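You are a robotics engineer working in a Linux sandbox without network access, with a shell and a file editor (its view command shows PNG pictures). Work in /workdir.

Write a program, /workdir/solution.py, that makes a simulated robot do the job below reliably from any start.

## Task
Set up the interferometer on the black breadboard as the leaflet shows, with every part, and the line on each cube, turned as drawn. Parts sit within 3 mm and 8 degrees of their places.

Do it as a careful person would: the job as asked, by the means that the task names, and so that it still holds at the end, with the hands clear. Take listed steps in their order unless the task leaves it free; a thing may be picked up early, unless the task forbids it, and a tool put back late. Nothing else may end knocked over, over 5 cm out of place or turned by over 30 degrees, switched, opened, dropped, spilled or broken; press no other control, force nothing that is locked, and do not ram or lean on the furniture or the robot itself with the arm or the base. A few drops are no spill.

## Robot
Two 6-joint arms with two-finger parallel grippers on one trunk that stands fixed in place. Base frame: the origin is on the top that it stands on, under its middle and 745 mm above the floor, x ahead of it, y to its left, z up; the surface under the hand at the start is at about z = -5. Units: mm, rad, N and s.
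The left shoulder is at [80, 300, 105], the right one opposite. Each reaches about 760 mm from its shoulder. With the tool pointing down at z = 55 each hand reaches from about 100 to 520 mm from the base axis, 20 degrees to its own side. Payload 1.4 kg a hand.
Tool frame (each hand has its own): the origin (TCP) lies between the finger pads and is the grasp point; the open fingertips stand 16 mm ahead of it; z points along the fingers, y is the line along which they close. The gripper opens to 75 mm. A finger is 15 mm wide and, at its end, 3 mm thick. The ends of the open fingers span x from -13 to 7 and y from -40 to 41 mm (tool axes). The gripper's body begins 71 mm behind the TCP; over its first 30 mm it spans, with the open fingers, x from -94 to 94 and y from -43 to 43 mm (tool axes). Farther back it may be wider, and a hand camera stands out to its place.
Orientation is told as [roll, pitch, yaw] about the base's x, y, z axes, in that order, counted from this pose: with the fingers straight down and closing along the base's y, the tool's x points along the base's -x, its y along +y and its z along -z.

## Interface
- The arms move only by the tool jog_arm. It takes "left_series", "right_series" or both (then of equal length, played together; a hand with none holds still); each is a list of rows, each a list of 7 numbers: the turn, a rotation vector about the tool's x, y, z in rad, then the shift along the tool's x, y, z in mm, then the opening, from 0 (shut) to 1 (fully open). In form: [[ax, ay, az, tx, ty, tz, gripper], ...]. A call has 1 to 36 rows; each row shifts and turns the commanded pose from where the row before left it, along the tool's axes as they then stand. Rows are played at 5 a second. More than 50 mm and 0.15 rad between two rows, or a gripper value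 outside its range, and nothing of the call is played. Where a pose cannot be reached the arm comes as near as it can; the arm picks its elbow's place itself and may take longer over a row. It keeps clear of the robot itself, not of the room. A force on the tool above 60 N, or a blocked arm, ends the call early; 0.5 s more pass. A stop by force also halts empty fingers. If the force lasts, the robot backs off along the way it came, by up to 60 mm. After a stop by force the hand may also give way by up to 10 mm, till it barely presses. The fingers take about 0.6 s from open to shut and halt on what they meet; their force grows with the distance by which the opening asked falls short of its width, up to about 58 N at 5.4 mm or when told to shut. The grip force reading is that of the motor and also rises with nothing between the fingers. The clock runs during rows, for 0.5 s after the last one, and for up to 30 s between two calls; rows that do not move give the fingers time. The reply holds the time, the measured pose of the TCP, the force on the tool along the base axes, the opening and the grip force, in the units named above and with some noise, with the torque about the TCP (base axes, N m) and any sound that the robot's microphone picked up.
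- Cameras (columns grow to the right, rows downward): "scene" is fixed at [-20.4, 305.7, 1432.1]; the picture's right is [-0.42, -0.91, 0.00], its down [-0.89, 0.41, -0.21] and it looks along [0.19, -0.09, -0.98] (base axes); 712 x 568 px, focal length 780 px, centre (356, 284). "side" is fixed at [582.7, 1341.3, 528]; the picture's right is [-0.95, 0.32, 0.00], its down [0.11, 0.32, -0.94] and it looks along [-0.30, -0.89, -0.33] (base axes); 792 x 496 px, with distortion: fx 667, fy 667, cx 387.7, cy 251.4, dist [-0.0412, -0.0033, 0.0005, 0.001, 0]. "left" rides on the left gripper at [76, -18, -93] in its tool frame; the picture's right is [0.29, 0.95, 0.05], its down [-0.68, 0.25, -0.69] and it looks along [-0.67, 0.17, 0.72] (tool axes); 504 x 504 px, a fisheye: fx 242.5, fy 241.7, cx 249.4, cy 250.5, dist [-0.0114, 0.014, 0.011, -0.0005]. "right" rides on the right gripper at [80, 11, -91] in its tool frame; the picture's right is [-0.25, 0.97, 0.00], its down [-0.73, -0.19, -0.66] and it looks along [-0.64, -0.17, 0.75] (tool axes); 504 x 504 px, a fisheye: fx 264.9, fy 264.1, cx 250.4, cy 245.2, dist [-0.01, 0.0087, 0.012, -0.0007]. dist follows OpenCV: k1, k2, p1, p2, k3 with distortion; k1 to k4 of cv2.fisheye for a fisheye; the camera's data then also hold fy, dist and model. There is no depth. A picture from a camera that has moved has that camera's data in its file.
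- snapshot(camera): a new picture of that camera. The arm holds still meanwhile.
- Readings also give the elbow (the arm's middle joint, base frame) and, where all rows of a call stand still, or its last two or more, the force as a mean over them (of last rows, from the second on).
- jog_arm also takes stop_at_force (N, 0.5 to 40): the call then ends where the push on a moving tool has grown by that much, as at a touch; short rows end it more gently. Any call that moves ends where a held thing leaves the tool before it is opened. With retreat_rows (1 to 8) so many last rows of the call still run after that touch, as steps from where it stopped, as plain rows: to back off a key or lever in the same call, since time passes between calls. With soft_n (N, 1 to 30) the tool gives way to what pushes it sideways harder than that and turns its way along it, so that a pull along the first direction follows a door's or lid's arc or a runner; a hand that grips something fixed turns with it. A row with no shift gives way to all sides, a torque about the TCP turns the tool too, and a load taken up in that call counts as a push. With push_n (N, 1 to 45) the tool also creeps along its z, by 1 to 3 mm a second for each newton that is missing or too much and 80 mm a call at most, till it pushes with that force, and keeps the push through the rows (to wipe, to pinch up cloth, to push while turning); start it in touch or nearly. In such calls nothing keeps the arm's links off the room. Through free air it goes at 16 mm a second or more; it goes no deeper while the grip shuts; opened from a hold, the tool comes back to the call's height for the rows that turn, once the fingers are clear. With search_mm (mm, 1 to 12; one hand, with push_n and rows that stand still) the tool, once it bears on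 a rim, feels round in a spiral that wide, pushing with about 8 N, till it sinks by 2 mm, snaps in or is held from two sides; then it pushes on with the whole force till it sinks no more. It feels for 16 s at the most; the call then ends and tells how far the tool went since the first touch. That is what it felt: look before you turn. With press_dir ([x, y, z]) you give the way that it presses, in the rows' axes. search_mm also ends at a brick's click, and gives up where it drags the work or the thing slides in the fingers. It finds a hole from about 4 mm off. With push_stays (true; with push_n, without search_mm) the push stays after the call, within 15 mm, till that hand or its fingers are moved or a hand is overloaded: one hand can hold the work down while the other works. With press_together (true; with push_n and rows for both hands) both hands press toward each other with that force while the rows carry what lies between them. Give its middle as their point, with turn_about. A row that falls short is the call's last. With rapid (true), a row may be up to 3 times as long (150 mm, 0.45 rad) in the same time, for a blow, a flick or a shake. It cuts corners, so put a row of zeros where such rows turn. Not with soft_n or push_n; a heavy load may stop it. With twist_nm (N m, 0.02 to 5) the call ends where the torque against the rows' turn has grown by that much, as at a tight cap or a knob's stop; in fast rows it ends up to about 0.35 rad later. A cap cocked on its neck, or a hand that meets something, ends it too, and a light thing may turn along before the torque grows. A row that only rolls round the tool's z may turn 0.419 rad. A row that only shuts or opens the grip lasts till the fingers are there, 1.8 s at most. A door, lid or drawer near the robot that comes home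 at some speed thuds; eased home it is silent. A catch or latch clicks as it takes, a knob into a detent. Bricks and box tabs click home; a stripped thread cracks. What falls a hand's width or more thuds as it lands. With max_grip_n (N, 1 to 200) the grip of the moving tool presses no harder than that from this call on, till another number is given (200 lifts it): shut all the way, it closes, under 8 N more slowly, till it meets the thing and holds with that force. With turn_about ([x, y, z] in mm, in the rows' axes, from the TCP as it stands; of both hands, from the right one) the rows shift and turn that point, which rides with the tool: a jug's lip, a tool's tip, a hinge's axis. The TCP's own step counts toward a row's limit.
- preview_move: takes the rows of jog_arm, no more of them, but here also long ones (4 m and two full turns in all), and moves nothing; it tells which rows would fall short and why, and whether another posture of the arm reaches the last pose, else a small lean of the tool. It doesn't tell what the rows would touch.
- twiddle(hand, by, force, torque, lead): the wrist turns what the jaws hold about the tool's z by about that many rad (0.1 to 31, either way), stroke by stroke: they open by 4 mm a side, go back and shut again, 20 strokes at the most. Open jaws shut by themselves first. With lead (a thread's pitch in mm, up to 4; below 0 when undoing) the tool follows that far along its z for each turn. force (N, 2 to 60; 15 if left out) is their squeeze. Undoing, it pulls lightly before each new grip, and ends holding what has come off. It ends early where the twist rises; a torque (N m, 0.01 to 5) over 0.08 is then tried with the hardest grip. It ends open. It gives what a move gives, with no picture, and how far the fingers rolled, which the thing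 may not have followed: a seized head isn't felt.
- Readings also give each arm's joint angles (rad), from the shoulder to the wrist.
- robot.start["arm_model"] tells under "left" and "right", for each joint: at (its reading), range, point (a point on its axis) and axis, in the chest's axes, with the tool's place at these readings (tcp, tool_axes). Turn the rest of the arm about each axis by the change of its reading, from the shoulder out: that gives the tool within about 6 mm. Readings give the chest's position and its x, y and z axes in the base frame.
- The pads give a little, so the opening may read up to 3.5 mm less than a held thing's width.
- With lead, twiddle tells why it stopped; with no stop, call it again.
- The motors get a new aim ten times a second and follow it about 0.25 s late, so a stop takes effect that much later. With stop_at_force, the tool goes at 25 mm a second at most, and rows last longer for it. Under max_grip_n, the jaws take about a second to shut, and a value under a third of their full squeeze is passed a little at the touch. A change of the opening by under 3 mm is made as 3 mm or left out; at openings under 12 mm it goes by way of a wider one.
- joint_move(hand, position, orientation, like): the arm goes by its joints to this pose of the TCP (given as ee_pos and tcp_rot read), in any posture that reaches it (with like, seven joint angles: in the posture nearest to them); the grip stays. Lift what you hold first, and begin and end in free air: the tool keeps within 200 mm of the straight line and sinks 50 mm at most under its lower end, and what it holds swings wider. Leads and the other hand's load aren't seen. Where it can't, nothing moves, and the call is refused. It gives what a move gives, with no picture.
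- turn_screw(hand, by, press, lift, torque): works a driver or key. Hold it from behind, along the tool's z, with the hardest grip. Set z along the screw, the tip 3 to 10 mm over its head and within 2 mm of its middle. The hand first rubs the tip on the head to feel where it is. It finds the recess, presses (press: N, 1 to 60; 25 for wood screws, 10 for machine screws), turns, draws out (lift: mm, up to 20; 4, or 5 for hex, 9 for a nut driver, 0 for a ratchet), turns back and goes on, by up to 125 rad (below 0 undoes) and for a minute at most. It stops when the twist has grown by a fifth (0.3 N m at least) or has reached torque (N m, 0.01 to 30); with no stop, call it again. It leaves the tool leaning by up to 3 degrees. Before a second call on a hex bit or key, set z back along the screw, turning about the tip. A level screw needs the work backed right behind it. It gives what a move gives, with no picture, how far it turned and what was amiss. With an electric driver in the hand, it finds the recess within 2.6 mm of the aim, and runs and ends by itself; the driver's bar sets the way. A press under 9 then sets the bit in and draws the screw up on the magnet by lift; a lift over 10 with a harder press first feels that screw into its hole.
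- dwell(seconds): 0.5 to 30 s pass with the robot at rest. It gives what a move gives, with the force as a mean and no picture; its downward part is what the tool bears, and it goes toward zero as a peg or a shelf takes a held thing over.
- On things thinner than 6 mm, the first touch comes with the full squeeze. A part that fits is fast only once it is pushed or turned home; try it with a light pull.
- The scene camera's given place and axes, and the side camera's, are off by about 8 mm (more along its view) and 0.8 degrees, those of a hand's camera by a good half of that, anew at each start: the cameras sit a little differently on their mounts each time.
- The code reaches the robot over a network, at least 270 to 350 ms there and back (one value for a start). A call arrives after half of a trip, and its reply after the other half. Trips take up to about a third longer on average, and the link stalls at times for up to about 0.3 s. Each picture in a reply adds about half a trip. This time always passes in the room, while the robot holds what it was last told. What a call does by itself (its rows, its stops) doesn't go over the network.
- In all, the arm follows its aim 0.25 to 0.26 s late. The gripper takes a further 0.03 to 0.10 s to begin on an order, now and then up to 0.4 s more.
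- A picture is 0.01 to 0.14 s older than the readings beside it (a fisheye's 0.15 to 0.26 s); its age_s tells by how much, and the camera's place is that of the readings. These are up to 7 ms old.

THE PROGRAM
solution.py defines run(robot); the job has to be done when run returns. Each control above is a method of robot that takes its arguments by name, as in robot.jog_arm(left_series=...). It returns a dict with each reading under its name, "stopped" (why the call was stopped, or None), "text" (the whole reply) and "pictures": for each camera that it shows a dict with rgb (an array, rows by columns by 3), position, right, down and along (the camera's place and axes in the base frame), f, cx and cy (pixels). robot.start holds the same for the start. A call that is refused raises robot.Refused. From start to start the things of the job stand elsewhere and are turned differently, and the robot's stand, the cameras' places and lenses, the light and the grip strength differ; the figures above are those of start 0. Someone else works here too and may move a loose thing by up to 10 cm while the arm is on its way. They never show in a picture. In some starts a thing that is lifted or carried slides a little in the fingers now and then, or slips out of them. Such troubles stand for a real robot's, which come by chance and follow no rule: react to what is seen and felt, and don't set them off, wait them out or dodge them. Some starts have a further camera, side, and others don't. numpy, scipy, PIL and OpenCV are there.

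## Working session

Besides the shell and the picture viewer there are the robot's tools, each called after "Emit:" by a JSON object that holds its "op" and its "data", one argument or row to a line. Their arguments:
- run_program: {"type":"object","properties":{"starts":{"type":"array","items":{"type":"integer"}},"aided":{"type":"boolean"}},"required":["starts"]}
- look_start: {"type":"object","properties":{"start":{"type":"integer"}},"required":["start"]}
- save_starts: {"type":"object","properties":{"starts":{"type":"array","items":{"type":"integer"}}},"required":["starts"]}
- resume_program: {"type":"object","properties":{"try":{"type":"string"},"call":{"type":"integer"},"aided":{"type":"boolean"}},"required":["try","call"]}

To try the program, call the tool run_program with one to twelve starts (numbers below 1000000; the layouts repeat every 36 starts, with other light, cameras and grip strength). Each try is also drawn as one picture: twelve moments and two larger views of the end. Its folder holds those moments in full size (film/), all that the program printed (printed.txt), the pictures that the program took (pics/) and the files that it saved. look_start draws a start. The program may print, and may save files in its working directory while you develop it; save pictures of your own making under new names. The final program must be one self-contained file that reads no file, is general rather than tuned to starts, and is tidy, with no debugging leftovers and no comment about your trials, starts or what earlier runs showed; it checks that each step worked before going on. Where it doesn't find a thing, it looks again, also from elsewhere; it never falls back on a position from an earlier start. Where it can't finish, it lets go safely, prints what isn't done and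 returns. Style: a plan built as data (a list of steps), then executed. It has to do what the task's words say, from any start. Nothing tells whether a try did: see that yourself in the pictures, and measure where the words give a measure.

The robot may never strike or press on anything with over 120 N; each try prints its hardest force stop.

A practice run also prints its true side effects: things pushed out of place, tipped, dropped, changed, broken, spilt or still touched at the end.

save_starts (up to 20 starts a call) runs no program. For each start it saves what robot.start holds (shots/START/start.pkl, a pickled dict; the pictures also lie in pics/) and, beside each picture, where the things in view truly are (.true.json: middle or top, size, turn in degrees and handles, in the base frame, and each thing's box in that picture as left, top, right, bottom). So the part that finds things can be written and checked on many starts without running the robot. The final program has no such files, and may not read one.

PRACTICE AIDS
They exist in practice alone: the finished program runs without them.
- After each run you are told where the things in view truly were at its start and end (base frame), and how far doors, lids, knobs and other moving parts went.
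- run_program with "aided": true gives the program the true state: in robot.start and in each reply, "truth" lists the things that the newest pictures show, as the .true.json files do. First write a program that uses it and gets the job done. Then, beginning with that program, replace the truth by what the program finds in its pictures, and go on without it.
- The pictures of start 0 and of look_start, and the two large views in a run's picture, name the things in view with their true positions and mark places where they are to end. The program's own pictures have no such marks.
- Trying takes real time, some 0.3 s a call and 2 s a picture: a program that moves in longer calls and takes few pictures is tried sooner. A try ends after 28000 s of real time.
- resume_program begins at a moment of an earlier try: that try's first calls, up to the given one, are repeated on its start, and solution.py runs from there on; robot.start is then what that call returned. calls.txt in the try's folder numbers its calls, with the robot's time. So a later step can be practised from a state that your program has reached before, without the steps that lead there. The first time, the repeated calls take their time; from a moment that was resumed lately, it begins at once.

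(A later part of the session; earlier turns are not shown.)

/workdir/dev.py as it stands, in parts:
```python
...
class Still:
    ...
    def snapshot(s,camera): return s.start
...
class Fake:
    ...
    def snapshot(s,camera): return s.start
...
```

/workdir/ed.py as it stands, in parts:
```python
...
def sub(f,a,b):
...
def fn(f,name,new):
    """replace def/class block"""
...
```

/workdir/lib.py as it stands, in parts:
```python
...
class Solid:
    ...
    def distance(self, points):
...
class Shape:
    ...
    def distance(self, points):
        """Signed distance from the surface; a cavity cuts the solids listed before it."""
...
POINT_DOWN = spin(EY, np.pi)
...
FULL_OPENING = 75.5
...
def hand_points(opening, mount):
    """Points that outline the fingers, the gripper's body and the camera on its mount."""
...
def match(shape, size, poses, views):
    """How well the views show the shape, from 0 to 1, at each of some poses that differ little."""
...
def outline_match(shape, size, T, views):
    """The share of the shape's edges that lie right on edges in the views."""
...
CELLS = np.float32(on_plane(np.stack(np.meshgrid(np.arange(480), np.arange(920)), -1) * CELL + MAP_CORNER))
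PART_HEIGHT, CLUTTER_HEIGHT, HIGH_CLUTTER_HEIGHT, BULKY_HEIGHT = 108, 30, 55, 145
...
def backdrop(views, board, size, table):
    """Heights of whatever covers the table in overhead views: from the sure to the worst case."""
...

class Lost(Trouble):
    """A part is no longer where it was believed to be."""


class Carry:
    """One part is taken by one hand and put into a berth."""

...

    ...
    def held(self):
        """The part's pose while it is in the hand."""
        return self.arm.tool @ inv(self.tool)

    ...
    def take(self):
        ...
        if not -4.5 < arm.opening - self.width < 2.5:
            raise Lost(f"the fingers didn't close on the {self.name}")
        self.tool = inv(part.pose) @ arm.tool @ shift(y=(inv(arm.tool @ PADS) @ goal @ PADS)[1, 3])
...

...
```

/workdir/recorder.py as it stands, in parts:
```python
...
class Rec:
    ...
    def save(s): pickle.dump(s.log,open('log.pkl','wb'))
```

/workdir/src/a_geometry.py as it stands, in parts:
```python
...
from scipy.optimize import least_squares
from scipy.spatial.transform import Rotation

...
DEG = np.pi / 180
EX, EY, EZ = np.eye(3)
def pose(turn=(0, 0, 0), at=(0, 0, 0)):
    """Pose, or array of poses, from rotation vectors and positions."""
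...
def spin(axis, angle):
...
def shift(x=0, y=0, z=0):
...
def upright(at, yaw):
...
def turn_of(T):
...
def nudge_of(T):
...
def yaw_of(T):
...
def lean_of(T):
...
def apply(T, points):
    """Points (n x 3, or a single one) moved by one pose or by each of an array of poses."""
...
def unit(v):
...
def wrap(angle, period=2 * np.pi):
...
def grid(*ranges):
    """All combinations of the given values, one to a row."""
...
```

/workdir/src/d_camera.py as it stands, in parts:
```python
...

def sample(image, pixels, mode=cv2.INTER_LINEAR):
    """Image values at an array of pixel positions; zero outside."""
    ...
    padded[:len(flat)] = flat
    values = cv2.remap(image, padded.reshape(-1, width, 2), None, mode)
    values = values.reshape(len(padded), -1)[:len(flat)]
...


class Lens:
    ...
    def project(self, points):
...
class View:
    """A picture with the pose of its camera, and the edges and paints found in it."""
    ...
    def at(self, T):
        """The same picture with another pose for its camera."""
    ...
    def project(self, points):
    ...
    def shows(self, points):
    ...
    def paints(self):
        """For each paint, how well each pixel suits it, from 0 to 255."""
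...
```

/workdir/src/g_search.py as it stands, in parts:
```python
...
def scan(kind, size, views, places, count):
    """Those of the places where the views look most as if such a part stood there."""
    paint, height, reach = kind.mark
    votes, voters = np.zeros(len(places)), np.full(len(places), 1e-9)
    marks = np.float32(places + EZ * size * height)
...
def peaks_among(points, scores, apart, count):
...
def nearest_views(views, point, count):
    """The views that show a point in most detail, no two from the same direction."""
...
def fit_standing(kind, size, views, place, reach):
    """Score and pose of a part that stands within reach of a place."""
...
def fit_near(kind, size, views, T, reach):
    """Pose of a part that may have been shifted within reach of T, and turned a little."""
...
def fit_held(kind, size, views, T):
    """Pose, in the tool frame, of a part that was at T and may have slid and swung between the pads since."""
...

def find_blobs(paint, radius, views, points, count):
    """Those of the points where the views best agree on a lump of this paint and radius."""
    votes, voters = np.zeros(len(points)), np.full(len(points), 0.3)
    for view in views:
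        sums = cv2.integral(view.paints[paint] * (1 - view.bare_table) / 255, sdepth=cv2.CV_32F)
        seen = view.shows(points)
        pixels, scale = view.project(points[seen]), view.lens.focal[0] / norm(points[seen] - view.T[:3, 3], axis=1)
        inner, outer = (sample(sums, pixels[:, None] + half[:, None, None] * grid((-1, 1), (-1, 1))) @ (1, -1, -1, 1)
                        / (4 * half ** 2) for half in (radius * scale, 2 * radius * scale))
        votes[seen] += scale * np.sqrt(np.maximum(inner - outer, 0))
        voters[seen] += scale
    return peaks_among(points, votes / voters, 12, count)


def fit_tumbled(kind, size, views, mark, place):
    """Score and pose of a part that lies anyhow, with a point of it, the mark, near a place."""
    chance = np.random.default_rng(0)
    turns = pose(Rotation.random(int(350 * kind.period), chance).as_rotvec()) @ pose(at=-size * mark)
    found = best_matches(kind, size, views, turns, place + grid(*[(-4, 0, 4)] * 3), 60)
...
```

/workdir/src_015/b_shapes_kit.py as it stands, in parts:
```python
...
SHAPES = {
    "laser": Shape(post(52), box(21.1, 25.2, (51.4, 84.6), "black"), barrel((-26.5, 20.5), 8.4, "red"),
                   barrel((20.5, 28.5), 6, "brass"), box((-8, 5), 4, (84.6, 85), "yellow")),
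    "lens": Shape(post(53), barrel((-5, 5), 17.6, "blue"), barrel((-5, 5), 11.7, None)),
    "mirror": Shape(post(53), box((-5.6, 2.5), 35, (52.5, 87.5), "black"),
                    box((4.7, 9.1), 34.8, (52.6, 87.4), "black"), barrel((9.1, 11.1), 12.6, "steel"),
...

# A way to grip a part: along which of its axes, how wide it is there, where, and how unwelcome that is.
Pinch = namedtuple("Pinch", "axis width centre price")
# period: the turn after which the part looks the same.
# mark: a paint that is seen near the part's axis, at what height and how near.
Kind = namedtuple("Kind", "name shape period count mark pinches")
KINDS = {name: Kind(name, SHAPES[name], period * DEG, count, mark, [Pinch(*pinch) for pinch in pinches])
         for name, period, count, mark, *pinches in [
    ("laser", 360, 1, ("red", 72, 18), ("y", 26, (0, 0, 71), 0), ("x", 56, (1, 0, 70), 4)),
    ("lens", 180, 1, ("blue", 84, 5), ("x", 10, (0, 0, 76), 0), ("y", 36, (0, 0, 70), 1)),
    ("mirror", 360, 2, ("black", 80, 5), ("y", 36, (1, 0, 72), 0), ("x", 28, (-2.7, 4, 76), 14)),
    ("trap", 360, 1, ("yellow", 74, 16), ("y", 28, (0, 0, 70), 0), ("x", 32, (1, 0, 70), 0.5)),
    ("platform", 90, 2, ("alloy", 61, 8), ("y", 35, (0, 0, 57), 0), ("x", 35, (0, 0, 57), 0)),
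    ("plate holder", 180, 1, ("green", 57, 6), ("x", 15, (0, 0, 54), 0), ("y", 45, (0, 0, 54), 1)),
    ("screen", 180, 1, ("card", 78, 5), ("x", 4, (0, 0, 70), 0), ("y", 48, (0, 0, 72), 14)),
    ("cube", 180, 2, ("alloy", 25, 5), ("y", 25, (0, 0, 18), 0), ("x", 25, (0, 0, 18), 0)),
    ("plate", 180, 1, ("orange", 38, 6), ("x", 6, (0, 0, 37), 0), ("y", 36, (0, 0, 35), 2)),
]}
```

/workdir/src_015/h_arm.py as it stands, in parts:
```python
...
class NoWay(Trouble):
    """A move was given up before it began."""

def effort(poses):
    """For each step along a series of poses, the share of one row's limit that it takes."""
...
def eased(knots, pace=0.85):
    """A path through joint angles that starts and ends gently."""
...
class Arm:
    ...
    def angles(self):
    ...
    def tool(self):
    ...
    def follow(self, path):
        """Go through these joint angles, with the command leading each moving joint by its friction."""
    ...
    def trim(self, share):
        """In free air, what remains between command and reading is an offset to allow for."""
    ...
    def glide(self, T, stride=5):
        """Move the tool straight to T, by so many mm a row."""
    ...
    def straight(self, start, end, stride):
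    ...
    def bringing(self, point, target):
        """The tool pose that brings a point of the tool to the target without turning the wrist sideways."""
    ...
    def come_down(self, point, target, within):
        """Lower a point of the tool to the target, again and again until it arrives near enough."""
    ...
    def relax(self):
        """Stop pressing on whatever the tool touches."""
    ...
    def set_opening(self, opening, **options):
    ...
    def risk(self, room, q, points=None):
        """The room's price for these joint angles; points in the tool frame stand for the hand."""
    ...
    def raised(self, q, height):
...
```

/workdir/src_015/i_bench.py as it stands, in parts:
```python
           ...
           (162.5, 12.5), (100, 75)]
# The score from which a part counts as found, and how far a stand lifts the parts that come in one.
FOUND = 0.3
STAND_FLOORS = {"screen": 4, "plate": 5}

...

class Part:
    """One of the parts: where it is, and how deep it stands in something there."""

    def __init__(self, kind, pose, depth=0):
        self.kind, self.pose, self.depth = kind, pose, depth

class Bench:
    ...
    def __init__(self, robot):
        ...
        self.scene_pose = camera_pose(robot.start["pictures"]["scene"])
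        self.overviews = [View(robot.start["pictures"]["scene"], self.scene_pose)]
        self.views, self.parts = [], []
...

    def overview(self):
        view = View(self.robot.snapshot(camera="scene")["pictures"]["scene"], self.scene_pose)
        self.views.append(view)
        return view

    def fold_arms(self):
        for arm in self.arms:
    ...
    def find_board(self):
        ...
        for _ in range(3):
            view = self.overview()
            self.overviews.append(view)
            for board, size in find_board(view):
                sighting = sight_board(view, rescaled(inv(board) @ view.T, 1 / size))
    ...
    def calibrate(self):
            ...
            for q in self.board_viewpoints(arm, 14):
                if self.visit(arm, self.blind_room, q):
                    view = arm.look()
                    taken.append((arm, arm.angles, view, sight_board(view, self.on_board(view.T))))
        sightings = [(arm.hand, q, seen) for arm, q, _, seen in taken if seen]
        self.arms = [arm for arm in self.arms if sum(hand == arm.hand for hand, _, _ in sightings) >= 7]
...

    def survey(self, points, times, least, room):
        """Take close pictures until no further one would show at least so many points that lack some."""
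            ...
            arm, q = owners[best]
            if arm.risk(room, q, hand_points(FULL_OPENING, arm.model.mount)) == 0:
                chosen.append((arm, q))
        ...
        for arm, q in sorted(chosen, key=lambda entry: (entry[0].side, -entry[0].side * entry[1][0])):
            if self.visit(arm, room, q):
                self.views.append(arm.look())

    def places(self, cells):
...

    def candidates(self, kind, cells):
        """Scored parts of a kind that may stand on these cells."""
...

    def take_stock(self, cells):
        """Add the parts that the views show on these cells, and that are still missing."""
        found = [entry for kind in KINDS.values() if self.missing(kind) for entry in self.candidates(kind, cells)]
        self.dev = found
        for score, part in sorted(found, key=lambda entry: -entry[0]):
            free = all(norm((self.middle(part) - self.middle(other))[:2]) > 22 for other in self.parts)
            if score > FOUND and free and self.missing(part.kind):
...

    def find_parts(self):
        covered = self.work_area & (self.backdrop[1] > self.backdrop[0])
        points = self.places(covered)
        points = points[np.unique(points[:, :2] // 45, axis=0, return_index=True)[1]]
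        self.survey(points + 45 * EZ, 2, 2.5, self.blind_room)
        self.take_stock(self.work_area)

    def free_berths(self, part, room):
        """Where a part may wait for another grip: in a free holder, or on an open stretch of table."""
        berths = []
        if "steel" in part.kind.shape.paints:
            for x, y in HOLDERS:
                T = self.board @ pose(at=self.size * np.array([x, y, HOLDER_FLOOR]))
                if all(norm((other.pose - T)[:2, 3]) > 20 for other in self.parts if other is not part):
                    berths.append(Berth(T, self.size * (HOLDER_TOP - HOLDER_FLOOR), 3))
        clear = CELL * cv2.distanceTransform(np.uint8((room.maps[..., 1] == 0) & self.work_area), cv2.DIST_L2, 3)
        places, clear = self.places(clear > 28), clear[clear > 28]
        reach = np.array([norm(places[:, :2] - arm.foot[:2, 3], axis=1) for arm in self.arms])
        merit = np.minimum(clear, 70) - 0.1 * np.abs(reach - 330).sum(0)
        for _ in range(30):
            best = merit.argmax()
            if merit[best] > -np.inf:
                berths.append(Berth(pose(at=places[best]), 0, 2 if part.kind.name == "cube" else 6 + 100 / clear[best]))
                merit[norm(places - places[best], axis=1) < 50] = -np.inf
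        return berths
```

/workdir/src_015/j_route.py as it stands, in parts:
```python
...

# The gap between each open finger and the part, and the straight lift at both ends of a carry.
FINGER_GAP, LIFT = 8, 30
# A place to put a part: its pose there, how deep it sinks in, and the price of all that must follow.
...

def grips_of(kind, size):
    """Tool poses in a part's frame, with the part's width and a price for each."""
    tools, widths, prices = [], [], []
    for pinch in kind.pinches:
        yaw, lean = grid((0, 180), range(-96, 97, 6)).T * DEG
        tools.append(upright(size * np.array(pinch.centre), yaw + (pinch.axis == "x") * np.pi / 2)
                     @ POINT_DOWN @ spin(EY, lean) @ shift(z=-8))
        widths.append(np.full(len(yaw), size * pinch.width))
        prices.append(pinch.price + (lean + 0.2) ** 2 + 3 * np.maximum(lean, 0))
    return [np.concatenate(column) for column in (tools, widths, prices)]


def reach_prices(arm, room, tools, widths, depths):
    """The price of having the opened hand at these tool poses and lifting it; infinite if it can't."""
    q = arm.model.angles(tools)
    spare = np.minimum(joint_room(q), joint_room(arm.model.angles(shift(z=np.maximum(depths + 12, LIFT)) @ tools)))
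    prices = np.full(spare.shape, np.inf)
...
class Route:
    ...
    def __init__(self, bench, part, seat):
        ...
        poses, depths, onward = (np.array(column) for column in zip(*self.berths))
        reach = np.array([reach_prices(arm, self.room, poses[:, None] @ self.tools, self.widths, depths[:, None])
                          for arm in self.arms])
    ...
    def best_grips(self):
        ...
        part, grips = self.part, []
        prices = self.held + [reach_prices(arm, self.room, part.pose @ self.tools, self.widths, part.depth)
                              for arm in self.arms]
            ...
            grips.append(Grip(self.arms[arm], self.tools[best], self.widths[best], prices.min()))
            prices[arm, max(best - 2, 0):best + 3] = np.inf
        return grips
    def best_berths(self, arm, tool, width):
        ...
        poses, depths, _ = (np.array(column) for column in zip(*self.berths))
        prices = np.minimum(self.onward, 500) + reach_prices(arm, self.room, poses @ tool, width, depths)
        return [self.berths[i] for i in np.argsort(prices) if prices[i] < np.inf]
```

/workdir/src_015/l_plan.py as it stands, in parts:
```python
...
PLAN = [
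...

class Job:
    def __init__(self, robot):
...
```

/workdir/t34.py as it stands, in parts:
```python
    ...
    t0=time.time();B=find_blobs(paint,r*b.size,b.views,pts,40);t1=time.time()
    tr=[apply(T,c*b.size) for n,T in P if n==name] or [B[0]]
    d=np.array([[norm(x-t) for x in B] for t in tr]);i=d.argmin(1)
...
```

View /workdir/v/a.png

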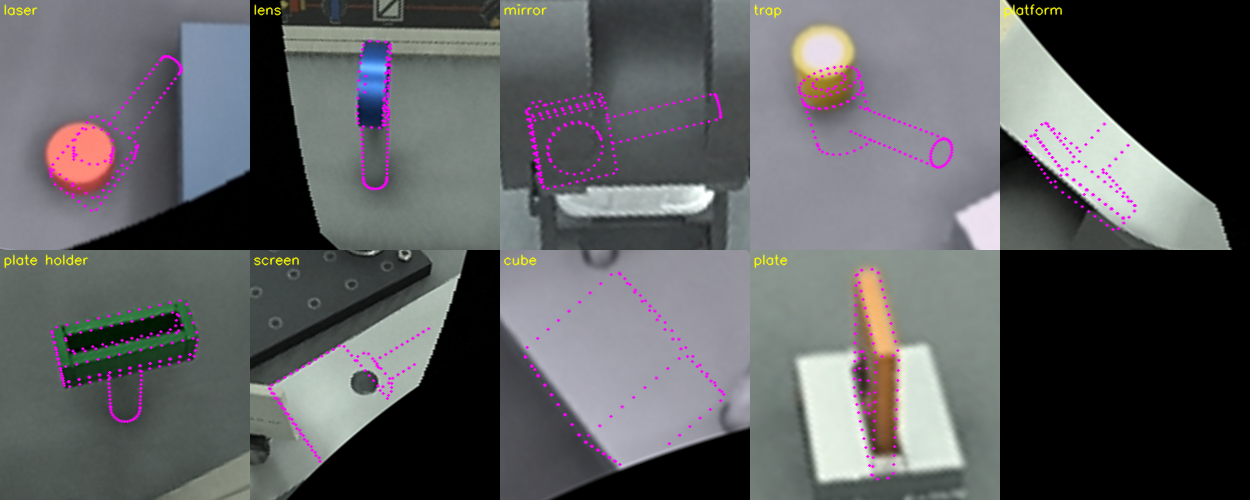

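```bash
cd /workdir && python - <<'E'
from ed import *
sub('a_geometry.py','from scipy.spatial.transform','from scipy.spatial import ConvexHull, KDTree\nfrom scipy.spatial.transform')
fn('g_search.py','find_blobs','''
def find_blobs(paint, radius, views, points, count):
    """Those of the points where the views best agree on a lump of this paint and radius."""
    votes, voters = np.zeros(len(points)), np.full(len(points), 0.5)
    for view in views:
        sums = cv2.integral(view.paints[paint] * (1 - view.bare_table) / 255, sdepth=cv2.CV_32F)
        scale = view.lens.focal[0] / norm(points - view.T[:3, 3], axis=1)
        seen = view.shows(points) & (scale > 0.4) & (scale < 2)
        pixels, scale = view.project(points[seen]), scale[seen]
        inner, outer = (sample(sums, pixels[:, None] + half[:, None, None] * grid((-1, 1), (-1, 1)), border=cv2.BORDER_REPLICATE)
                        @ (1, -1, -1, 1) / (4 * half ** 2) for half in (radius * scale, 2 * radius * scale))
        votes[seen] += scale * np.maximum(inner - outer, 0) ** 0.3
        voters[seen] += scale
    points, scores = points[votes > 0.2 * voters], (votes / voters)[votes > 0.2 * voters]
    around = KDTree(points).query_ball_point(points, 9)
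    return peaks_among(points, scores * [s >= scores[near].max() for s, near in zip(scores, around)], 12, count)
''')
sub('d_camera.py','mode=cv2.INTER_LINEAR):','mode=cv2.INTER_LINEAR, border=cv2.BORDER_CONSTANT):')
sub('d_camera.py','None, mode)','None, mode, borderMode=border)')
E
./build.sh; python - <<'E'
import tab
print([t for t in tab.truth(8) if 'trap' in t['name']])
E
sed -i 's/or \[B\[0\]\]/or [np.array([t["centre"] for t in b.truth if "trap" in t["name"]][0])]/' t34.py; OMP_NUM_THREADS=1 python t34.py
```

```text
[{'name': 'beam trap', 'centre': [431.0, 238.0, 21.0], 'size': [28.0, 31.0, 82.0], 'yaw': 87.0, 'tilt': 58, 'foot_top_z': [-14.0, 55.0], 'box': [153, 184, 235, 245]}]
295526
laser r 20 rank [2] [4.76] score 0.56 lean 0 -2.9 8s 13s
lens r 17 rank [0] [4.15] score 0.73 lean 0 -3.6 2s 5s
mirror r 17 rank [0 3] [2.38 5.23] score 0.64 lean 0 -3.8 3s 12s
trap r 13 rank [2] [30.45] score 0.65 lean 58 1.5 2s 11s
platform r 17 rank [31  5] [10.77  5.8 ] score 0.57 lean 2 -3.5 3s 5s
plate holder r 17 rank [0] [2.71] score 0.65 lean 0 -3.7 2s 7s
screen r 20 rank [0] [55.16] score 0.26 lean 88 22.3 3s 7s
cube r 10 rank [6 7] [2.26 3.56] score 0.69 lean 1 -2.7 3s 5s
plate r 19 rank [0] [3.58] score 0.47 lean 3 1.7 2s 5s
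```

View /workdir/v/a.png

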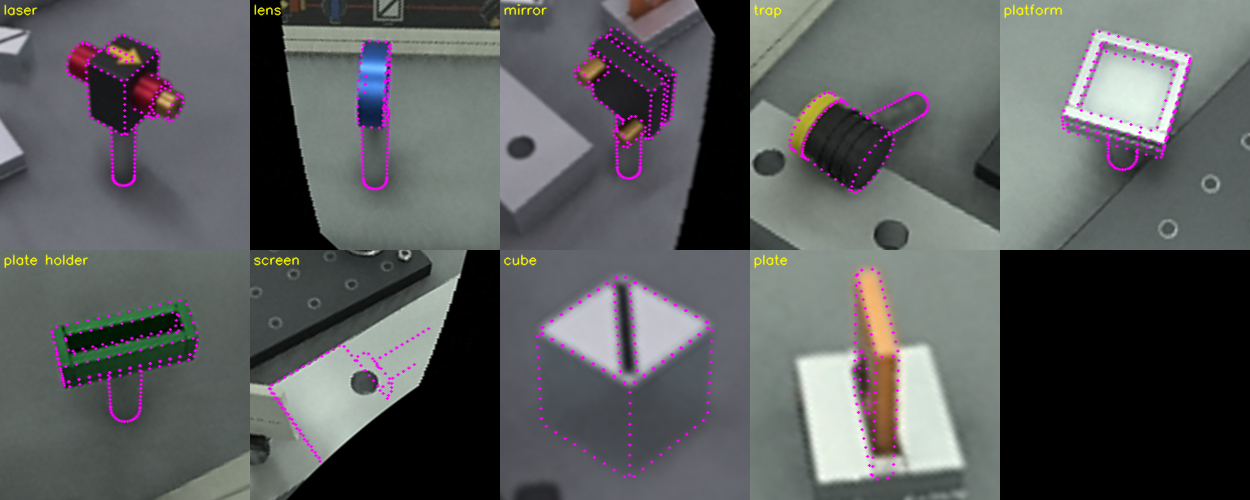

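```bash
cd /workdir && python - <<'E'
from ed import *
s=open('src/b_shapes_kit.py').read();i=s.index('# A way to grip a part')
open('src/b_shapes_kit.py','w').write(s[:i]+'''# A way to grip a part: along which of its axes, how wide it is there, where, and how unwelcome that is.
Pinch = namedtuple("Pinch", "axis width centre price")
# A patch of paint that gives a part away: its centre and radius, and how near it comes to the part's axis.
Mark = namedtuple("Mark", "paint centre radius reach")
# A kind of part; it looks the same after a turn by its period.
Kind = namedtuple("Kind", "name shape period count mark pinches")
KINDS = {name: Kind(name, SHAPES[name], period * DEG, count, Mark(*mark), [Pinch(*pinch) for pinch in pinches])
         for name, period, count, mark, *pinches in [
    ("laser", 360, 1, ("red", (-5, 0, 70), 20, 18), ("y", 26, (0, 0, 70), 0), ("x", 56, (1, 0, 70), 4)),
    ("lens", 180, 1, ("blue", (0, 0, 70), 17, 14), ("x", 10, (0, 0, 76), 0), ("y", 36, (0, 0, 70), 1)),
    ("mirror", 360, 2, ("black", (0, 0, 71), 17, 9), ("y", 36, (1, 0, 72), 0), ("x", 28, (-2.7, 4, 76), 14)),
    ("trap", 360, 1, ("yellow", (14, 0, 70), 13, 17), ("y", 28, (0, 0, 70), 0), ("x", 32, (1, 0, 70), 0.5)),
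    ("platform", 90, 2, ("alloy", (0, 0, 58), 17, 8), ("y", 35, (0, 0, 57), 0), ("x", 35, (0, 0, 57), 0)),
    ("plate holder", 180, 1, ("green", (0, 0, 54), 17, 6), ("x", 15, (0, 0, 54), 0), ("y", 45, (0, 0, 54), 1)),
    ("screen", 180, 1, ("card", (0, 0, 73), 20, 5), ("x", 4, (0, 0, 72), 0), ("y", 48, (0, 0, 72), 14)),
    ("cube", 180, 2, ("alloy", (0, 0, 25), 10, 5), ("y", 25, (0, 0, 18), 0), ("x", 25, (0, 0, 18), 0)),
    ("plate", 180, 1, ("orange", (0, 0, 24), 19, 11), ("x", 6, (0, 0, 37), 0), ("y", 36, (0, 0, 35), 2)),
]}


''')
sub('g_search.py','''    paint, height, reach = kind.mark
''','''    paint, (_, _, height), _, reach = kind.mark
''')
sub('g_search.py','''def fit_tumbled(kind, size, views, mark, place):
    """Score and pose of a part that lies anyhow, with a point of it, the mark, near a place."""''','''def fit_tumbled(kind, size, views, place):
    """Score and pose of a part that lies anyhow, with its mark near a place."""''')
sub('g_search.py','pose(at=-size * mark)','pose(at=-size * np.array(kind.mark.centre))')

# ---- bench
fn('i_bench.py','Part','''
class Part:
    def __init__(self, kind, pose):
        self.kind, self.pose = kind, pose
''')
fn('i_bench.py','overview','''
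    def overview(self):
        view = View(self.robot.snapshot(camera="scene")["pictures"]["scene"], self.scene_pose)
        self.views, self.overviews = [view], [self.overviews[0], view]
        return view
''')
sub('i_bench.py','''            view = self.overview()
            self.overviews.append(view)
''','''            view = self.overview()
''')
sub('i_bench.py','''                self.views.append(arm.look())
''','''                view = arm.look()
                self.views.append(view.at(self.drift(view) @ view.T))
''')
fn('i_bench.py','candidates','''
    def standing(self, kind, cells):
        """Scored parts of a kind that may stand on these cells."""
        places = self.places(cells) + EZ * self.size * STAND_FLOORS.get(kind.name, 0)
        for place in scan(kind, self.size, self.views, places, 6):
            views = nearest_views(self.views, place + EZ * self.size * kind.mark.centre[2], 6)
            score, T = fit_standing(kind, self.size, views, place, 4)
            yield score * min(1, 0.25 + len(views) / 4), Part(kind, T)

    def lumps(self, kind, cells):
        """Points over these cells where the mark of such a part may be, apart from those of known parts."""
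        places = self.places(cells)
        places = places[np.unique(places[:, :2] // 5, axis=0, return_index=True)[1]]
        points = np.float32(places[:, None] + grid([0], [0], range(3, 100, 5))).reshape(-1, 3)
        known = [apply(part.pose, self.size * np.array(part.kind.mark.centre)) for part in self.parts if part.kind is kind]
        return [point for point in find_blobs(kind.mark.paint, self.size * kind.mark.radius, self.views, points, 10)
                if all(norm(point - mark) > 15 for mark in known)]

    def admit(self, score, part):
        """Add a part that was seen well enough, is missing, and doesn't overlap a known one."""
        skin = apply(part.pose, self.size * part.kind.shape.skin)
        overlaps = [np.mean(other.kind.shape.distance(apply(inv(other.pose), skin) / self.size) < 1) > 0.45
                    or norm(self.middle(part) - self.middle(other)) < 15 for other in self.parts]
        log("admit", part.kind.name, score, self.middle(part), lean_of(part.pose) / DEG, any(overlaps)) if score > 0.25 else 0
        if score > FOUND and part.kind in self.missing() and not any(overlaps):
            self.parts.append(part)
''')
fn('i_bench.py','take_stock','''
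    def take_stock(self, cells):
        found = [entry for kind in self.missing() for entry in self.standing(kind, cells)]
        for score, part in sorted(found, key=lambda entry: -entry[0]):
            self.admit(score, part)
''')
fn('i_bench.py','missing','''
    def missing(self):
        return [kind for kind in KINDS.values() if sum(part.kind is kind for part in self.parts) < kind.count]

    def spots(self, cells):
        """A few points that stand for whatever is on these cells."""
        places = self.places(cells)
        tiles = np.unique(places[:, :2] // 45, axis=0, return_inverse=True)[1].ravel()
        return np.reshape([places[tiles == tile].mean(0) for tile in np.unique(tiles)], (-1, 3)) + 40 * EZ
''')
fn('i_bench.py','find_parts','''
    def find_parts(self):
        covered = self.work_area & (self.backdrop[1] > self.backdrop[0])
        self.survey(self.spots(covered), 2, 2.5)
        self.take_stock(ndimage.binary_dilation(covered, iterations=4))
        self.search(self.work_area)

    def search(self, cells):
        """Look closely at whatever may be a missing part on these cells, standing or fallen."""
        if self.missing():
            self.survey(np.reshape([p for kind in self.missing() for p in self.lumps(kind, cells)], (-1, 3)), 3, 0.3)
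            self.take_stock(cells)
        for kind in self.missing():
            for place in self.lumps(kind, cells):
                views = nearest_views(self.views, place, 4)
                if len(views) > 2 and kind in self.missing():
                    score, T = fit_tumbled(kind, self.size, views, place)
                    self.admit(score - 0.03, Part(kind, T))

    def look_again(self, lost=None):
        """Measure anew wherever the overview has changed, and seek the parts that have left their places."""
        self.park(self.room(without=lost))
        changes = self.overviews[-1].changes(self.overview())
        self.set_board(self.board, self.size)
        cells = self.work_area & np.any([sample(changes, self.views[0].project(CELLS + np.float32(EZ * (self.table + z)))) > 0.5
                                         for z in (5, 35, 70)], 0)
        doubted = [part for part in self.parts if part is lost
                   or cells[norm(CELLS[..., :2] - np.float32(self.middle(part)[:2]), axis=-1) < 20].any()]
        self.survey(np.vstack([self.spots(cells & (self.backdrop[1] > 0)), *map(self.middle, doubted)]), 2, 0.4)
        for part in doubted:
            views = nearest_views(self.views, apply(part.pose, self.size * np.array(part.kind.mark.centre)), 4)
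            part.pose = fit_near(part.kind, self.size, views, part.pose, 3)
            log("confirm", part.kind.name, [match(part.kind.shape, self.size, part.pose, views)[0] * 10, 10 * outline_match(part.kind.shape, self.size, part.pose, views), len(views)], self.on_board(part.pose))
            if outline_match(part.kind.shape, self.size, part.pose, views) < THERE:
                self.parts.remove(part)
        self.search(ndimage.binary_dilation(cells, iterations=4))
        if self.missing():
            self.find_parts()
''')
sub('i_bench.py','''# The score from which a part counts as found, and how far a stand lifts the parts that come in one.
FOUND = 0.3
''','''# The match from which a part counts as found, and the outline match from which it is still there.
FOUND, THERE = 0.3, 0.25
# How far a stand lifts the parts that come in one.
''')
sub('i_bench.py','def survey(self, points, times, least, room):','def survey(self, points, times, least):')
sub('i_bench.py','if arm.risk(room, q, hand_points(FULL_OPENING','if arm.risk(self.blind_room, q, hand_points(FULL_OPENING')
sub('i_bench.py','''            if self.visit(arm, room, q):
                view = arm.look()
                self.views''','''            if self.visit(arm, q):
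                view = arm.look()
                self.views''')
sub('i_bench.py','self.visit(arm, self.blind_room, q)','self.visit(arm, q)')
fn('i_bench.py','visit','''
    def visit(self, arm, q):
        """Bring the open hand to a viewpoint, if it has a way there."""
        self.park(self.blind_room, but=arm)
        arm.asked_opening = FULL_OPENING
        try:
            arm.travel(self.blind_room, q)
        except NoWay:
            return False
        return True
''')
# ---- arm
sub('h_arm.py','''def effort(poses):''','''class Lost(Trouble):
    """A part is no longer where it was believed to be."""


def effort(poses):''')
# ---- route
sub('j_route.py','''# The gap between each open finger and the part, and the straight lift at both ends of a carry.
FINGER_GAP, LIFT = 8, 30''','''# The gap between each open finger and a part, its straight lift, and how high it waits over a berth's rim.
FINGER_GAP, LIFT, HOVER = 8, 42, 14''')
fn('j_route.py','grips_of','''
def grips_of(kind, size):
    """Tool poses in a part's frame, with the part's width and a price for each."""
    tools, widths, prices = [], [], []
    for pinch in kind.pinches:
        yaw, lean, back = (grid((0, 180), range(-90, 91, 6), (2, 8, 13)) * (DEG, DEG, 1)).T
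        tools.append(upright(size * np.array(pinch.centre), yaw + (pinch.axis == "x") * np.pi / 2)
                     @ POINT_DOWN @ spin(EY, lean) @ shift(z=-back))
        widths.append(np.full(len(yaw), size * pinch.width))
        prices.append(pinch.price + (lean + 0.2) ** 2 + 3 * np.maximum(lean, 0) + (back / 8) ** 5)
    return [np.concatenate(column) for column in (tools, widths, prices)]
''')
sub('j_route.py','def reach_prices(arm, room, tools, widths, depths):','def reach_prices(arm, room, tools, widths, lifts):')
sub('j_route.py','shift(z=np.maximum(depths + 12, LIFT))','shift(z=lifts)')
sub('j_route.py','self.widths, depths[:, None])','self.widths, depths[:, None] + HOVER)')
sub('j_route.py','self.widths, part.depth)','self.widths, LIFT)')
sub('j_route.py','width, depths)\n        return [self','width, depths + HOVER)\n        return [self')
sub('j_route.py','prices[arm, max(best - 2, 0):best + 3] = np.inf','prices[arm, max(best - 8, 0):best + 9] = np.inf')
E
cat > src/k_carry.py <<'E'
# ---------------------------------------------------------------- carrying a part

GRIP_FORCE = 45
# Where a part is aimed in each try to get it in: away from the camera, and sideways.
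AIMS = [(0, 0), (0, 0), (-1.3, 0), (1.3, 0), (0, 1), (0, -1), (-2.6, 0), (2.6, 0), (0, 0), (-4, 0), (4, 0)]


class Carry:
    """One part is taken by one hand and put into a berth."""

    def __init__(self, bench, route, grip):
        self.bench, self.route, self.part, self.size = bench, route, route.part, bench.size
        self.arm, self.tool, self.width = grip.arm, grip.tool, grip.width
        self.kind, self.name = self.part.kind, self.part.kind.name

    @property
    def held(self):
        """The part's pose while it is in the hand."""
        return self.arm.tool @ inv(self.tool)

    def locate(self, view, reach):
        """Measure the part where it is believed to be."""
        T = fit_near(self.kind, self.size, [view], self.part.pose, reach)
        log("look", outline_match(self.kind.shape, self.size, T, [view]), inv(self.part.pose) @ T)
        if outline_match(self.kind.shape, self.size, T, [view]) < THERE:
            raise Lost(f"the {self.name} isn't where it was expected")
        self.part.pose = T

    def approach(self):
        """Bring the open hand over the part; tells whether it had a way there."""
        arm, room = self.arm, self.bench.room()
        self.bench.park(room, but=arm)
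        goal = arm.model.angles(self.part.pose @ self.tool)
        arm.asked_opening = min(self.width + 2 * FINGER_GAP, FULL_OPENING)
        try:
            arm.travel(room, arm.raised(goal, 55), onward=[goal])
        except NoWay:
            return False
        return True

    def take(self):
        arm, part = self.arm, self.part
        self.locate(arm.look(), 6)
        goal = part.pose @ self.tool
        above = shift(z=LIFT) @ goal
        arm.follow([*arm.straight(arm.tool, above, 8), *arm.straight(above, goal, 4)])
        if norm((inv(goal) @ arm.tool)[:3, 3] / (2, 0.8, 2)) > 1:
            arm.trim(0.7)
            arm.come_down(np.zeros(3), goal[:3, 3], 0.8)
        arm.set_opening(0, max_grip_n=GRIP_FORCE)
        log("closed", arm.opening - self.width, inv(goal) @ arm.tool)
        if not max(self.width - 4.5, 1) < arm.opening < self.width + 2.5:
            raise Lost(f"the fingers didn't close on the {self.name}")
        self.tool = inv(part.pose) @ arm.tool @ shift(y=(inv(arm.tool) @ goal)[1, 3])
        arm.glide(shift(z=LIFT) @ arm.tool)
        self.check_hold([arm.look(holding=True)])

    def check_grip(self):
        if self.arm.opening < max(self.width - 5, 1):
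            raise Lost(f"the {self.name} has slipped out of the fingers")

    def check_hold(self, views):
        """Measure how the part sits in the fingers."""
        arm = self.arm
        self.check_grip()
        views = [view.at(arm.model.mount) for view in views]
        T = fit_held(self.kind, self.size, views, inv(self.tool))
        log("held", [10 * outline_match(self.kind.shape, self.size, x, views) for x in (inv(self.tool), T)], T @ self.tool, (arm.tool @ T - self.held)[:3, 3])
        self.tool = inv(T)
        arm.load = apply(T, self.size * np.vstack(self.kind.shape.outlines)[::3])

    def hover(self, berth, aim):
        """Bring the part over the berth and measure it there; returns the target as the arm reckons it."""
        arm, over = self.arm, shift(z=berth.depth + HOVER) @ berth.pose
        if norm((self.held - over)[:3, 3]) > 15:
            arm.travel(self.route.room, arm.model.angles(over @ self.tool), [arm.model.angles(berth.pose @ self.tool)])
        views = [arm.look(holding=True)]
        self.check_hold(views)
        away = unit((over - views[0].T)[:3, 3] * (1, 1, 0))
        axes = np.array([away, np.cross(EZ, away)])
        for offset in ((0, 16), (12, 0), (-8, 0)):
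            arm.glide(pose(at=offset @ axes) @ over @ self.tool)
            views.append(arm.look(holding=True))
        self.check_hold(views)
        return pose(at=aim @ axes) @ inv(self.bench.drift(views[-1])) @ berth.pose

    def insert(self, target, rim):
        """Lower the part's foot past the rim to the target; tells whether it went all the way."""
        arm, foot, place = self.arm, inv(self.tool)[:3, 3], target[:3, 3].copy()
        arm.glide(shift(z=rim + 11) @ target @ self.tool)
        arm.come_down(foot, place + (rim + 2.5) * EZ, 0.45 if rim else 3)
        log("over", (self.held - target)[:3, 3] - rim * EZ, turn_of(self.held @ inv(target)) / DEG)
        for height in (rim - 7, -3) if rim > 15 else (-3,):
            arm.glide(arm.bringing(foot, place + height * EZ), 2)
            offset = self.held[:3, 3] - place
            log("lower", height, offset)
            if offset[2] > max(height + 3.6, 2.8) or norm(offset[:2]) > 3.5:
                return not rim
            place[:2] += offset[:2]
        return True

    def put(self, berth):
        """Try to get the part into a berth; tells whether it is in."""
        for aim in AIMS:
            target = self.hover(berth, aim)
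            if self.insert(target, berth.depth):
                return True
            log("MISS")
            self.arm.relax()
            self.arm.glide(shift(z=berth.depth + HOVER - (self.held - target)[2, 3]) @ self.arm.tool)
        return False

    def deliver(self):
        """Put the part into the best berth that takes it."""
        refused = []
        for _ in range(6):
            berths = [berth for berth in self.route.best_berths(self.arm, self.tool, self.width)
                      if all(norm((berth.pose - other.pose)[:3, 3]) > 1 for other in refused)]
            for berth in berths[:1]:
                log("berth", berth.price, berth.depth)
                try:
                    if self.put(berth):
                        self.part.pose = berth.pose
                        return
                except Trouble as trouble:
                    self.check_grip()
                    print(f"While carrying the {self.name}: {trouble}.")
                refused.append(berth)
        raise Lost(f"there is no place to put the {self.name}")

    def let_go(self):
        arm = self.arm
        arm.relax()
        arm.set_opening(self.width + 2 * FINGER_GAP)
        arm.load = np.zeros((0, 3))
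        if arm.tool[2, 3] < self.bench.table + PART_HEIGHT + 20:
            arm.follow(eased(np.array([arm.raised(arm.angles, height) for height in (0, 17, 34, 50)]), 0.2))

    def complete(self):
        """With the hand over the part: take it, deliver it and see that it stays."""
        try:
            self.take()
            self.deliver()
        finally:
            self.let_go()
        view = self.arm.look()
        self.locate(view.at(self.bench.drift(view) @ view.T), 3)


E
python - <<'E'
s=open('/workdir/src/l_plan.py').read();i=s.index('class Job:')
open('/workdir/src/l_plan.py','w').write(s[:i].rstrip('\n')+'''
# How far from its seat, in mm and rad, a part may be measured; and how often a step is tried.
SEATED_WITHIN, TURNED_WITHIN, TRIES = 2.5, 5 * DEG, 7


class Job:
    """Works through the plan, judging each step by where the parts are measured to be."""

    def __init__(self, robot):
        self.bench = Bench(robot)
        self.tries, self.setbacks = Counter(), Counter()

    def seat(self, step):
        """The berth that a step fills; None while the part that is to carry it is missing."""
        bench = self.bench
        T = bench.board @ upright(bench.size * np.array([step.x, step.y, 0]), step.turn * DEG)
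        if step.base:
            base = self.seated(Step(step.base, step.x, step.y, 0))
            if not base:
                return None
            T = T @ spin(EZ, wrap(yaw_of(base.pose) - yaw_of(T), base.kind.period))
        floor, rim = bench.size * np.array(SOCKETS[step.base])
        return Berth(T @ shift(z=floor), rim - floor, 0)

    def seated(self, step):
        """The part that sits as this step asks, if any."""
        for part in self.bench.parts:
            if part.kind.name == step.name and self.seat(step):
                gap = inv(self.seat(step).pose) @ part.pose
                centre = self.bench.size * np.array(part.kind.mark.centre)
                turn = max(lean_of(gap), abs(wrap(yaw_of(gap), part.kind.period)))
                if norm(apply(gap, centre) - centre) < SEATED_WITHIN and turn < TURNED_WITHIN:
                    return part
        return None

    def next_step(self):
        """The first open step; those that met with setbacks wait, but all posts come before what they carry."""
        steps = [step for step in PLAN if self.tries[step] < TRIES and self.seat(step) and not self.seated(step)]
        return min(steps, key=lambda step: (bool(step.base), self.setbacks[step]), default=None)

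    def begin_carry(self, step):
        """Bring a hand over a part for this step, by the cheapest route that it can start on."""
        bench, seat, used = self.bench, self.seat(step), [self.seated(other) for other in PLAN]
        routes = [Route(bench, part, seat) for part in bench.parts if part.kind.name == step.name and part not in used]
        choices = sorted([(route, grip) for route in routes for grip in route.best_grips()], key=lambda c: c[1].price)
        for route, grip in choices[:12]:
            carry = Carry(bench, route, grip)
            log("==", step.name, grip.arm.hand, grip.price, grip.width, np.arctan2(grip.tool[2, 0], -grip.tool[2, 2]) / DEG, grip.tool[2, 3], route.part.pose[:3, 3])
            if carry.approach():
                return carry
        raise NoWay(f"no hand can get at a {step.name}")

    def attempt(self, step):
        """Carry a part to this step's seat, or to a berth on the way there."""
        self.tries[step] += 1
        carry = None
        try:
            carry = self.begin_carry(step)
            carry.complete()
        except Trouble as trouble:
            print(f"Setback: {trouble}.")
            self.setbacks[step] += not carry
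            if carry or self.bench.missing() or not isinstance(trouble, NoWay):
                self.bench.look_again(carry and carry.part)

    def work(self):
        self.bench.fold_arms()
        self.bench.calibrate()
        self.bench.find_parts()
        while self.next_step():
            while step := self.next_step():
                self.attempt(step)
            self.bench.look_again()


def run(robot):
    job = Job(robot)
    try:
        job.work()
    except (Trouble, robot.Refused) as trouble:
        print(f"Giving up: {trouble}.")
    undone = [f"the {step.name} at ({step.x}, {step.y})" for step in PLAN if not job.seated(step)]
    print("Not done: " + ", ".join(undone) + "." if undone else "All parts are seated as drawn.")
''')
E
cat > devtail.py <<'E'


import time,traceback,sys,resource
np.set_printoptions(precision=2,suppress=True,linewidth=190)
def show(T): x=nudge_of(T);return np.r_[x[:3]/DEG,x[3:]]
ROB=[None];DUMP=[];LOG=[];_print=print
def log(*a):
    def f(x):
        if isinstance(x,str): return x
        x=np.asarray(x,float)
        if x.shape==(4,4): x=show(x)
        return '['+' '.join(f'{v:.1f}' for v in x)+']' if x.size>1 else f'{x.item():.2f}'
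    LOG.append(' '.join([str(len(ROB[0].log)-1),*map(f,a)]));open('log.txt','a').write(LOG[-1]+'\n')
def print(*a): log('!!',*a)
def pics_of(views):
    return [(v.index,v.T) for v in views]
_init=View.__init__
def _vi(s,*a): _init(s,*a);s.index=len(ROB[0].log)-1;s.covered=a[2] if len(a)>2 else ()
View.__init__=_vi
def dumping(name):
    old=globals()[name]
    def f(kind,size,views,*a):
        r=old(kind,size,views,*a);DUMP.append(dict(f=name,i=len(ROB[0].log)-1,kind=kind.name,size=size,views=[(v.index,v.T,v.covered) for v in views],args=a,fit=r,board=JOB[0].bench.board,tools={x.hand:x.tool for x in JOB[0].bench.arms}));return r
    globals()[name]=f
for _n in ('fit_held','fit_near','fit_tumbled'): dumping(_n)
JOB=[None];_ji=Job.__init__
def _j(s,r): JOB[0]=s;_ji(s,r)
Job.__init__=_j
_run=run
def run(robot):
    ROB[0]=robot=Rec(robot)
    try: _run(robot)
    except Exception: print(traceback.format_exc())
    b=JOB[0].bench
    pickle.dump(dict(dump=DUMP,board=b.board,size=b.size,scene=b.scene_pose,errors={a.hand:a.model.errors for a in b.arms},parts=[(p.kind.name,p.pose) for p in b.parts]),open('dump.pkl','wb'))
    log('cpu',time.process_time(),'MB',resource.getrusage(0).ru_maxrss/1e3)
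    robot.save();_print(LOG[-2][:200],LOG[-1])
E
./build.sh devtail.py; cat t20.py; python -c "import solution"
```

```text
# planner on all layouts from truth
from dev import *
from multiprocessing import Pool
import sys
SEATS=[("platform",-25,-75,2,0),("platform",100,12.5,2,0),("plate holder",37.5,12.5,2,0),("mirror",-25,12.5,2,-45),("trap",100,75,2,-90),("screen",162.5,12.5,2,0),("mirror",100,-75,2,135),("lens",-87.5,-75,2,0),("laser",-150,-75,2,0),("cube",100,12.5,59.3,0),("cube",-25,-75,59.3,0),("plate",37.5,12.5,52,0)]
def bench(st):
    b=Bench(Still(st));T=tab.truth(st)
    B=pickle.load(open('boards.pkl','rb'))[st]
    s=np.mean([t['size'][2]/88 for t in T if t['name']=='steering mirror']);z=np.median([t['foot_top_z'][0] for t in T])
    board=upright(B[0][:3,3],yaw_of(B[0]));board[2,3]=z+12*s;b.set_board(board,s)
    v=b.overviews[0]
    # clear what the arms hide, then draw the true clutter
    ob=apply(inv(board),CELLS)/s
    for h in b.backdrop[1:]:
        m=(ob[...,1]<200)&(CELLS[...,0]>-30)&(np.abs(CELLS[...,1])<850);h[m]=b.backdrop[0][m]
    for t in T:
        k=NAME.get(t['name'])
        if k:
            P=upright([*t['centre'][:2],t['foot_top_z'][0]],(t['yaw']-(0 if k in('laser','cube') else 90))*DEG);m=KINDS[k].shape.middle*[1,1,0]
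            b.parts.append(Part(KINDS[k],P@pose(at=-m*s)))
        elif t['name']!='leaflet':
            for h in b.backdrop[1:]: raise_to(h,apply(upright(t['centre'],t['yaw']*DEG),grid((-.5,.5),(-.5,.5),[0])*t['size']),t['size'][2])
    return b
def f(st):
    b=bench(st);out=[];t0=time.time()
    for k,x,y,z,yaw in SEATS:
        seat=Berth(b.board@upright(b.size*np.array([x,y,z]),yaw*DEG),b.size*{'cube':5.7,'plate':11}.get(k,36),0)
        R=[Route(b,p,seat) for p in b.parts if p.kind.name==k and not p.seated]
        if not R: out.append(k[:5]+' none');continue
        d={'screen':24,'plate':11}.get(k,0)
        r=min(R,key=lambda r:r.best_grip(d)[0]);s=f'{k[:2]+k[-2:]} {r.best_grip(d)[0]:.0f}'
        for hop in range(4):
            pr,arm,tool,w=r.best_grip(d)
            if pr==np.inf: break
            pr,be=r.best_berth(arm,tool,w);r.part.pose=be.pose;d=be.depth
            if be.price>0 or hop or pr>8: s+=f' {arm.hand[0].upper()}{"y" if abs(tool[1,1])>.5 else "x"}{np.arctan2(tool[2,0],-tool[2,2])/DEG:.0f}'+('' if be.price==0 else 'h' if d else 'T')
            if be.price==0: break
        r.part.pose=seat.pose;r.part.seated=True;out.append(s)
    return f'{st} {time.time()-t0:.0f}s '+'|'.join(out)
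if __name__=='__main__': print('\n'.join(Pool(2).map(f,[int(a) for a in sys.argv[1:]] or [s for s in range(36) if s!=1],1)))
```

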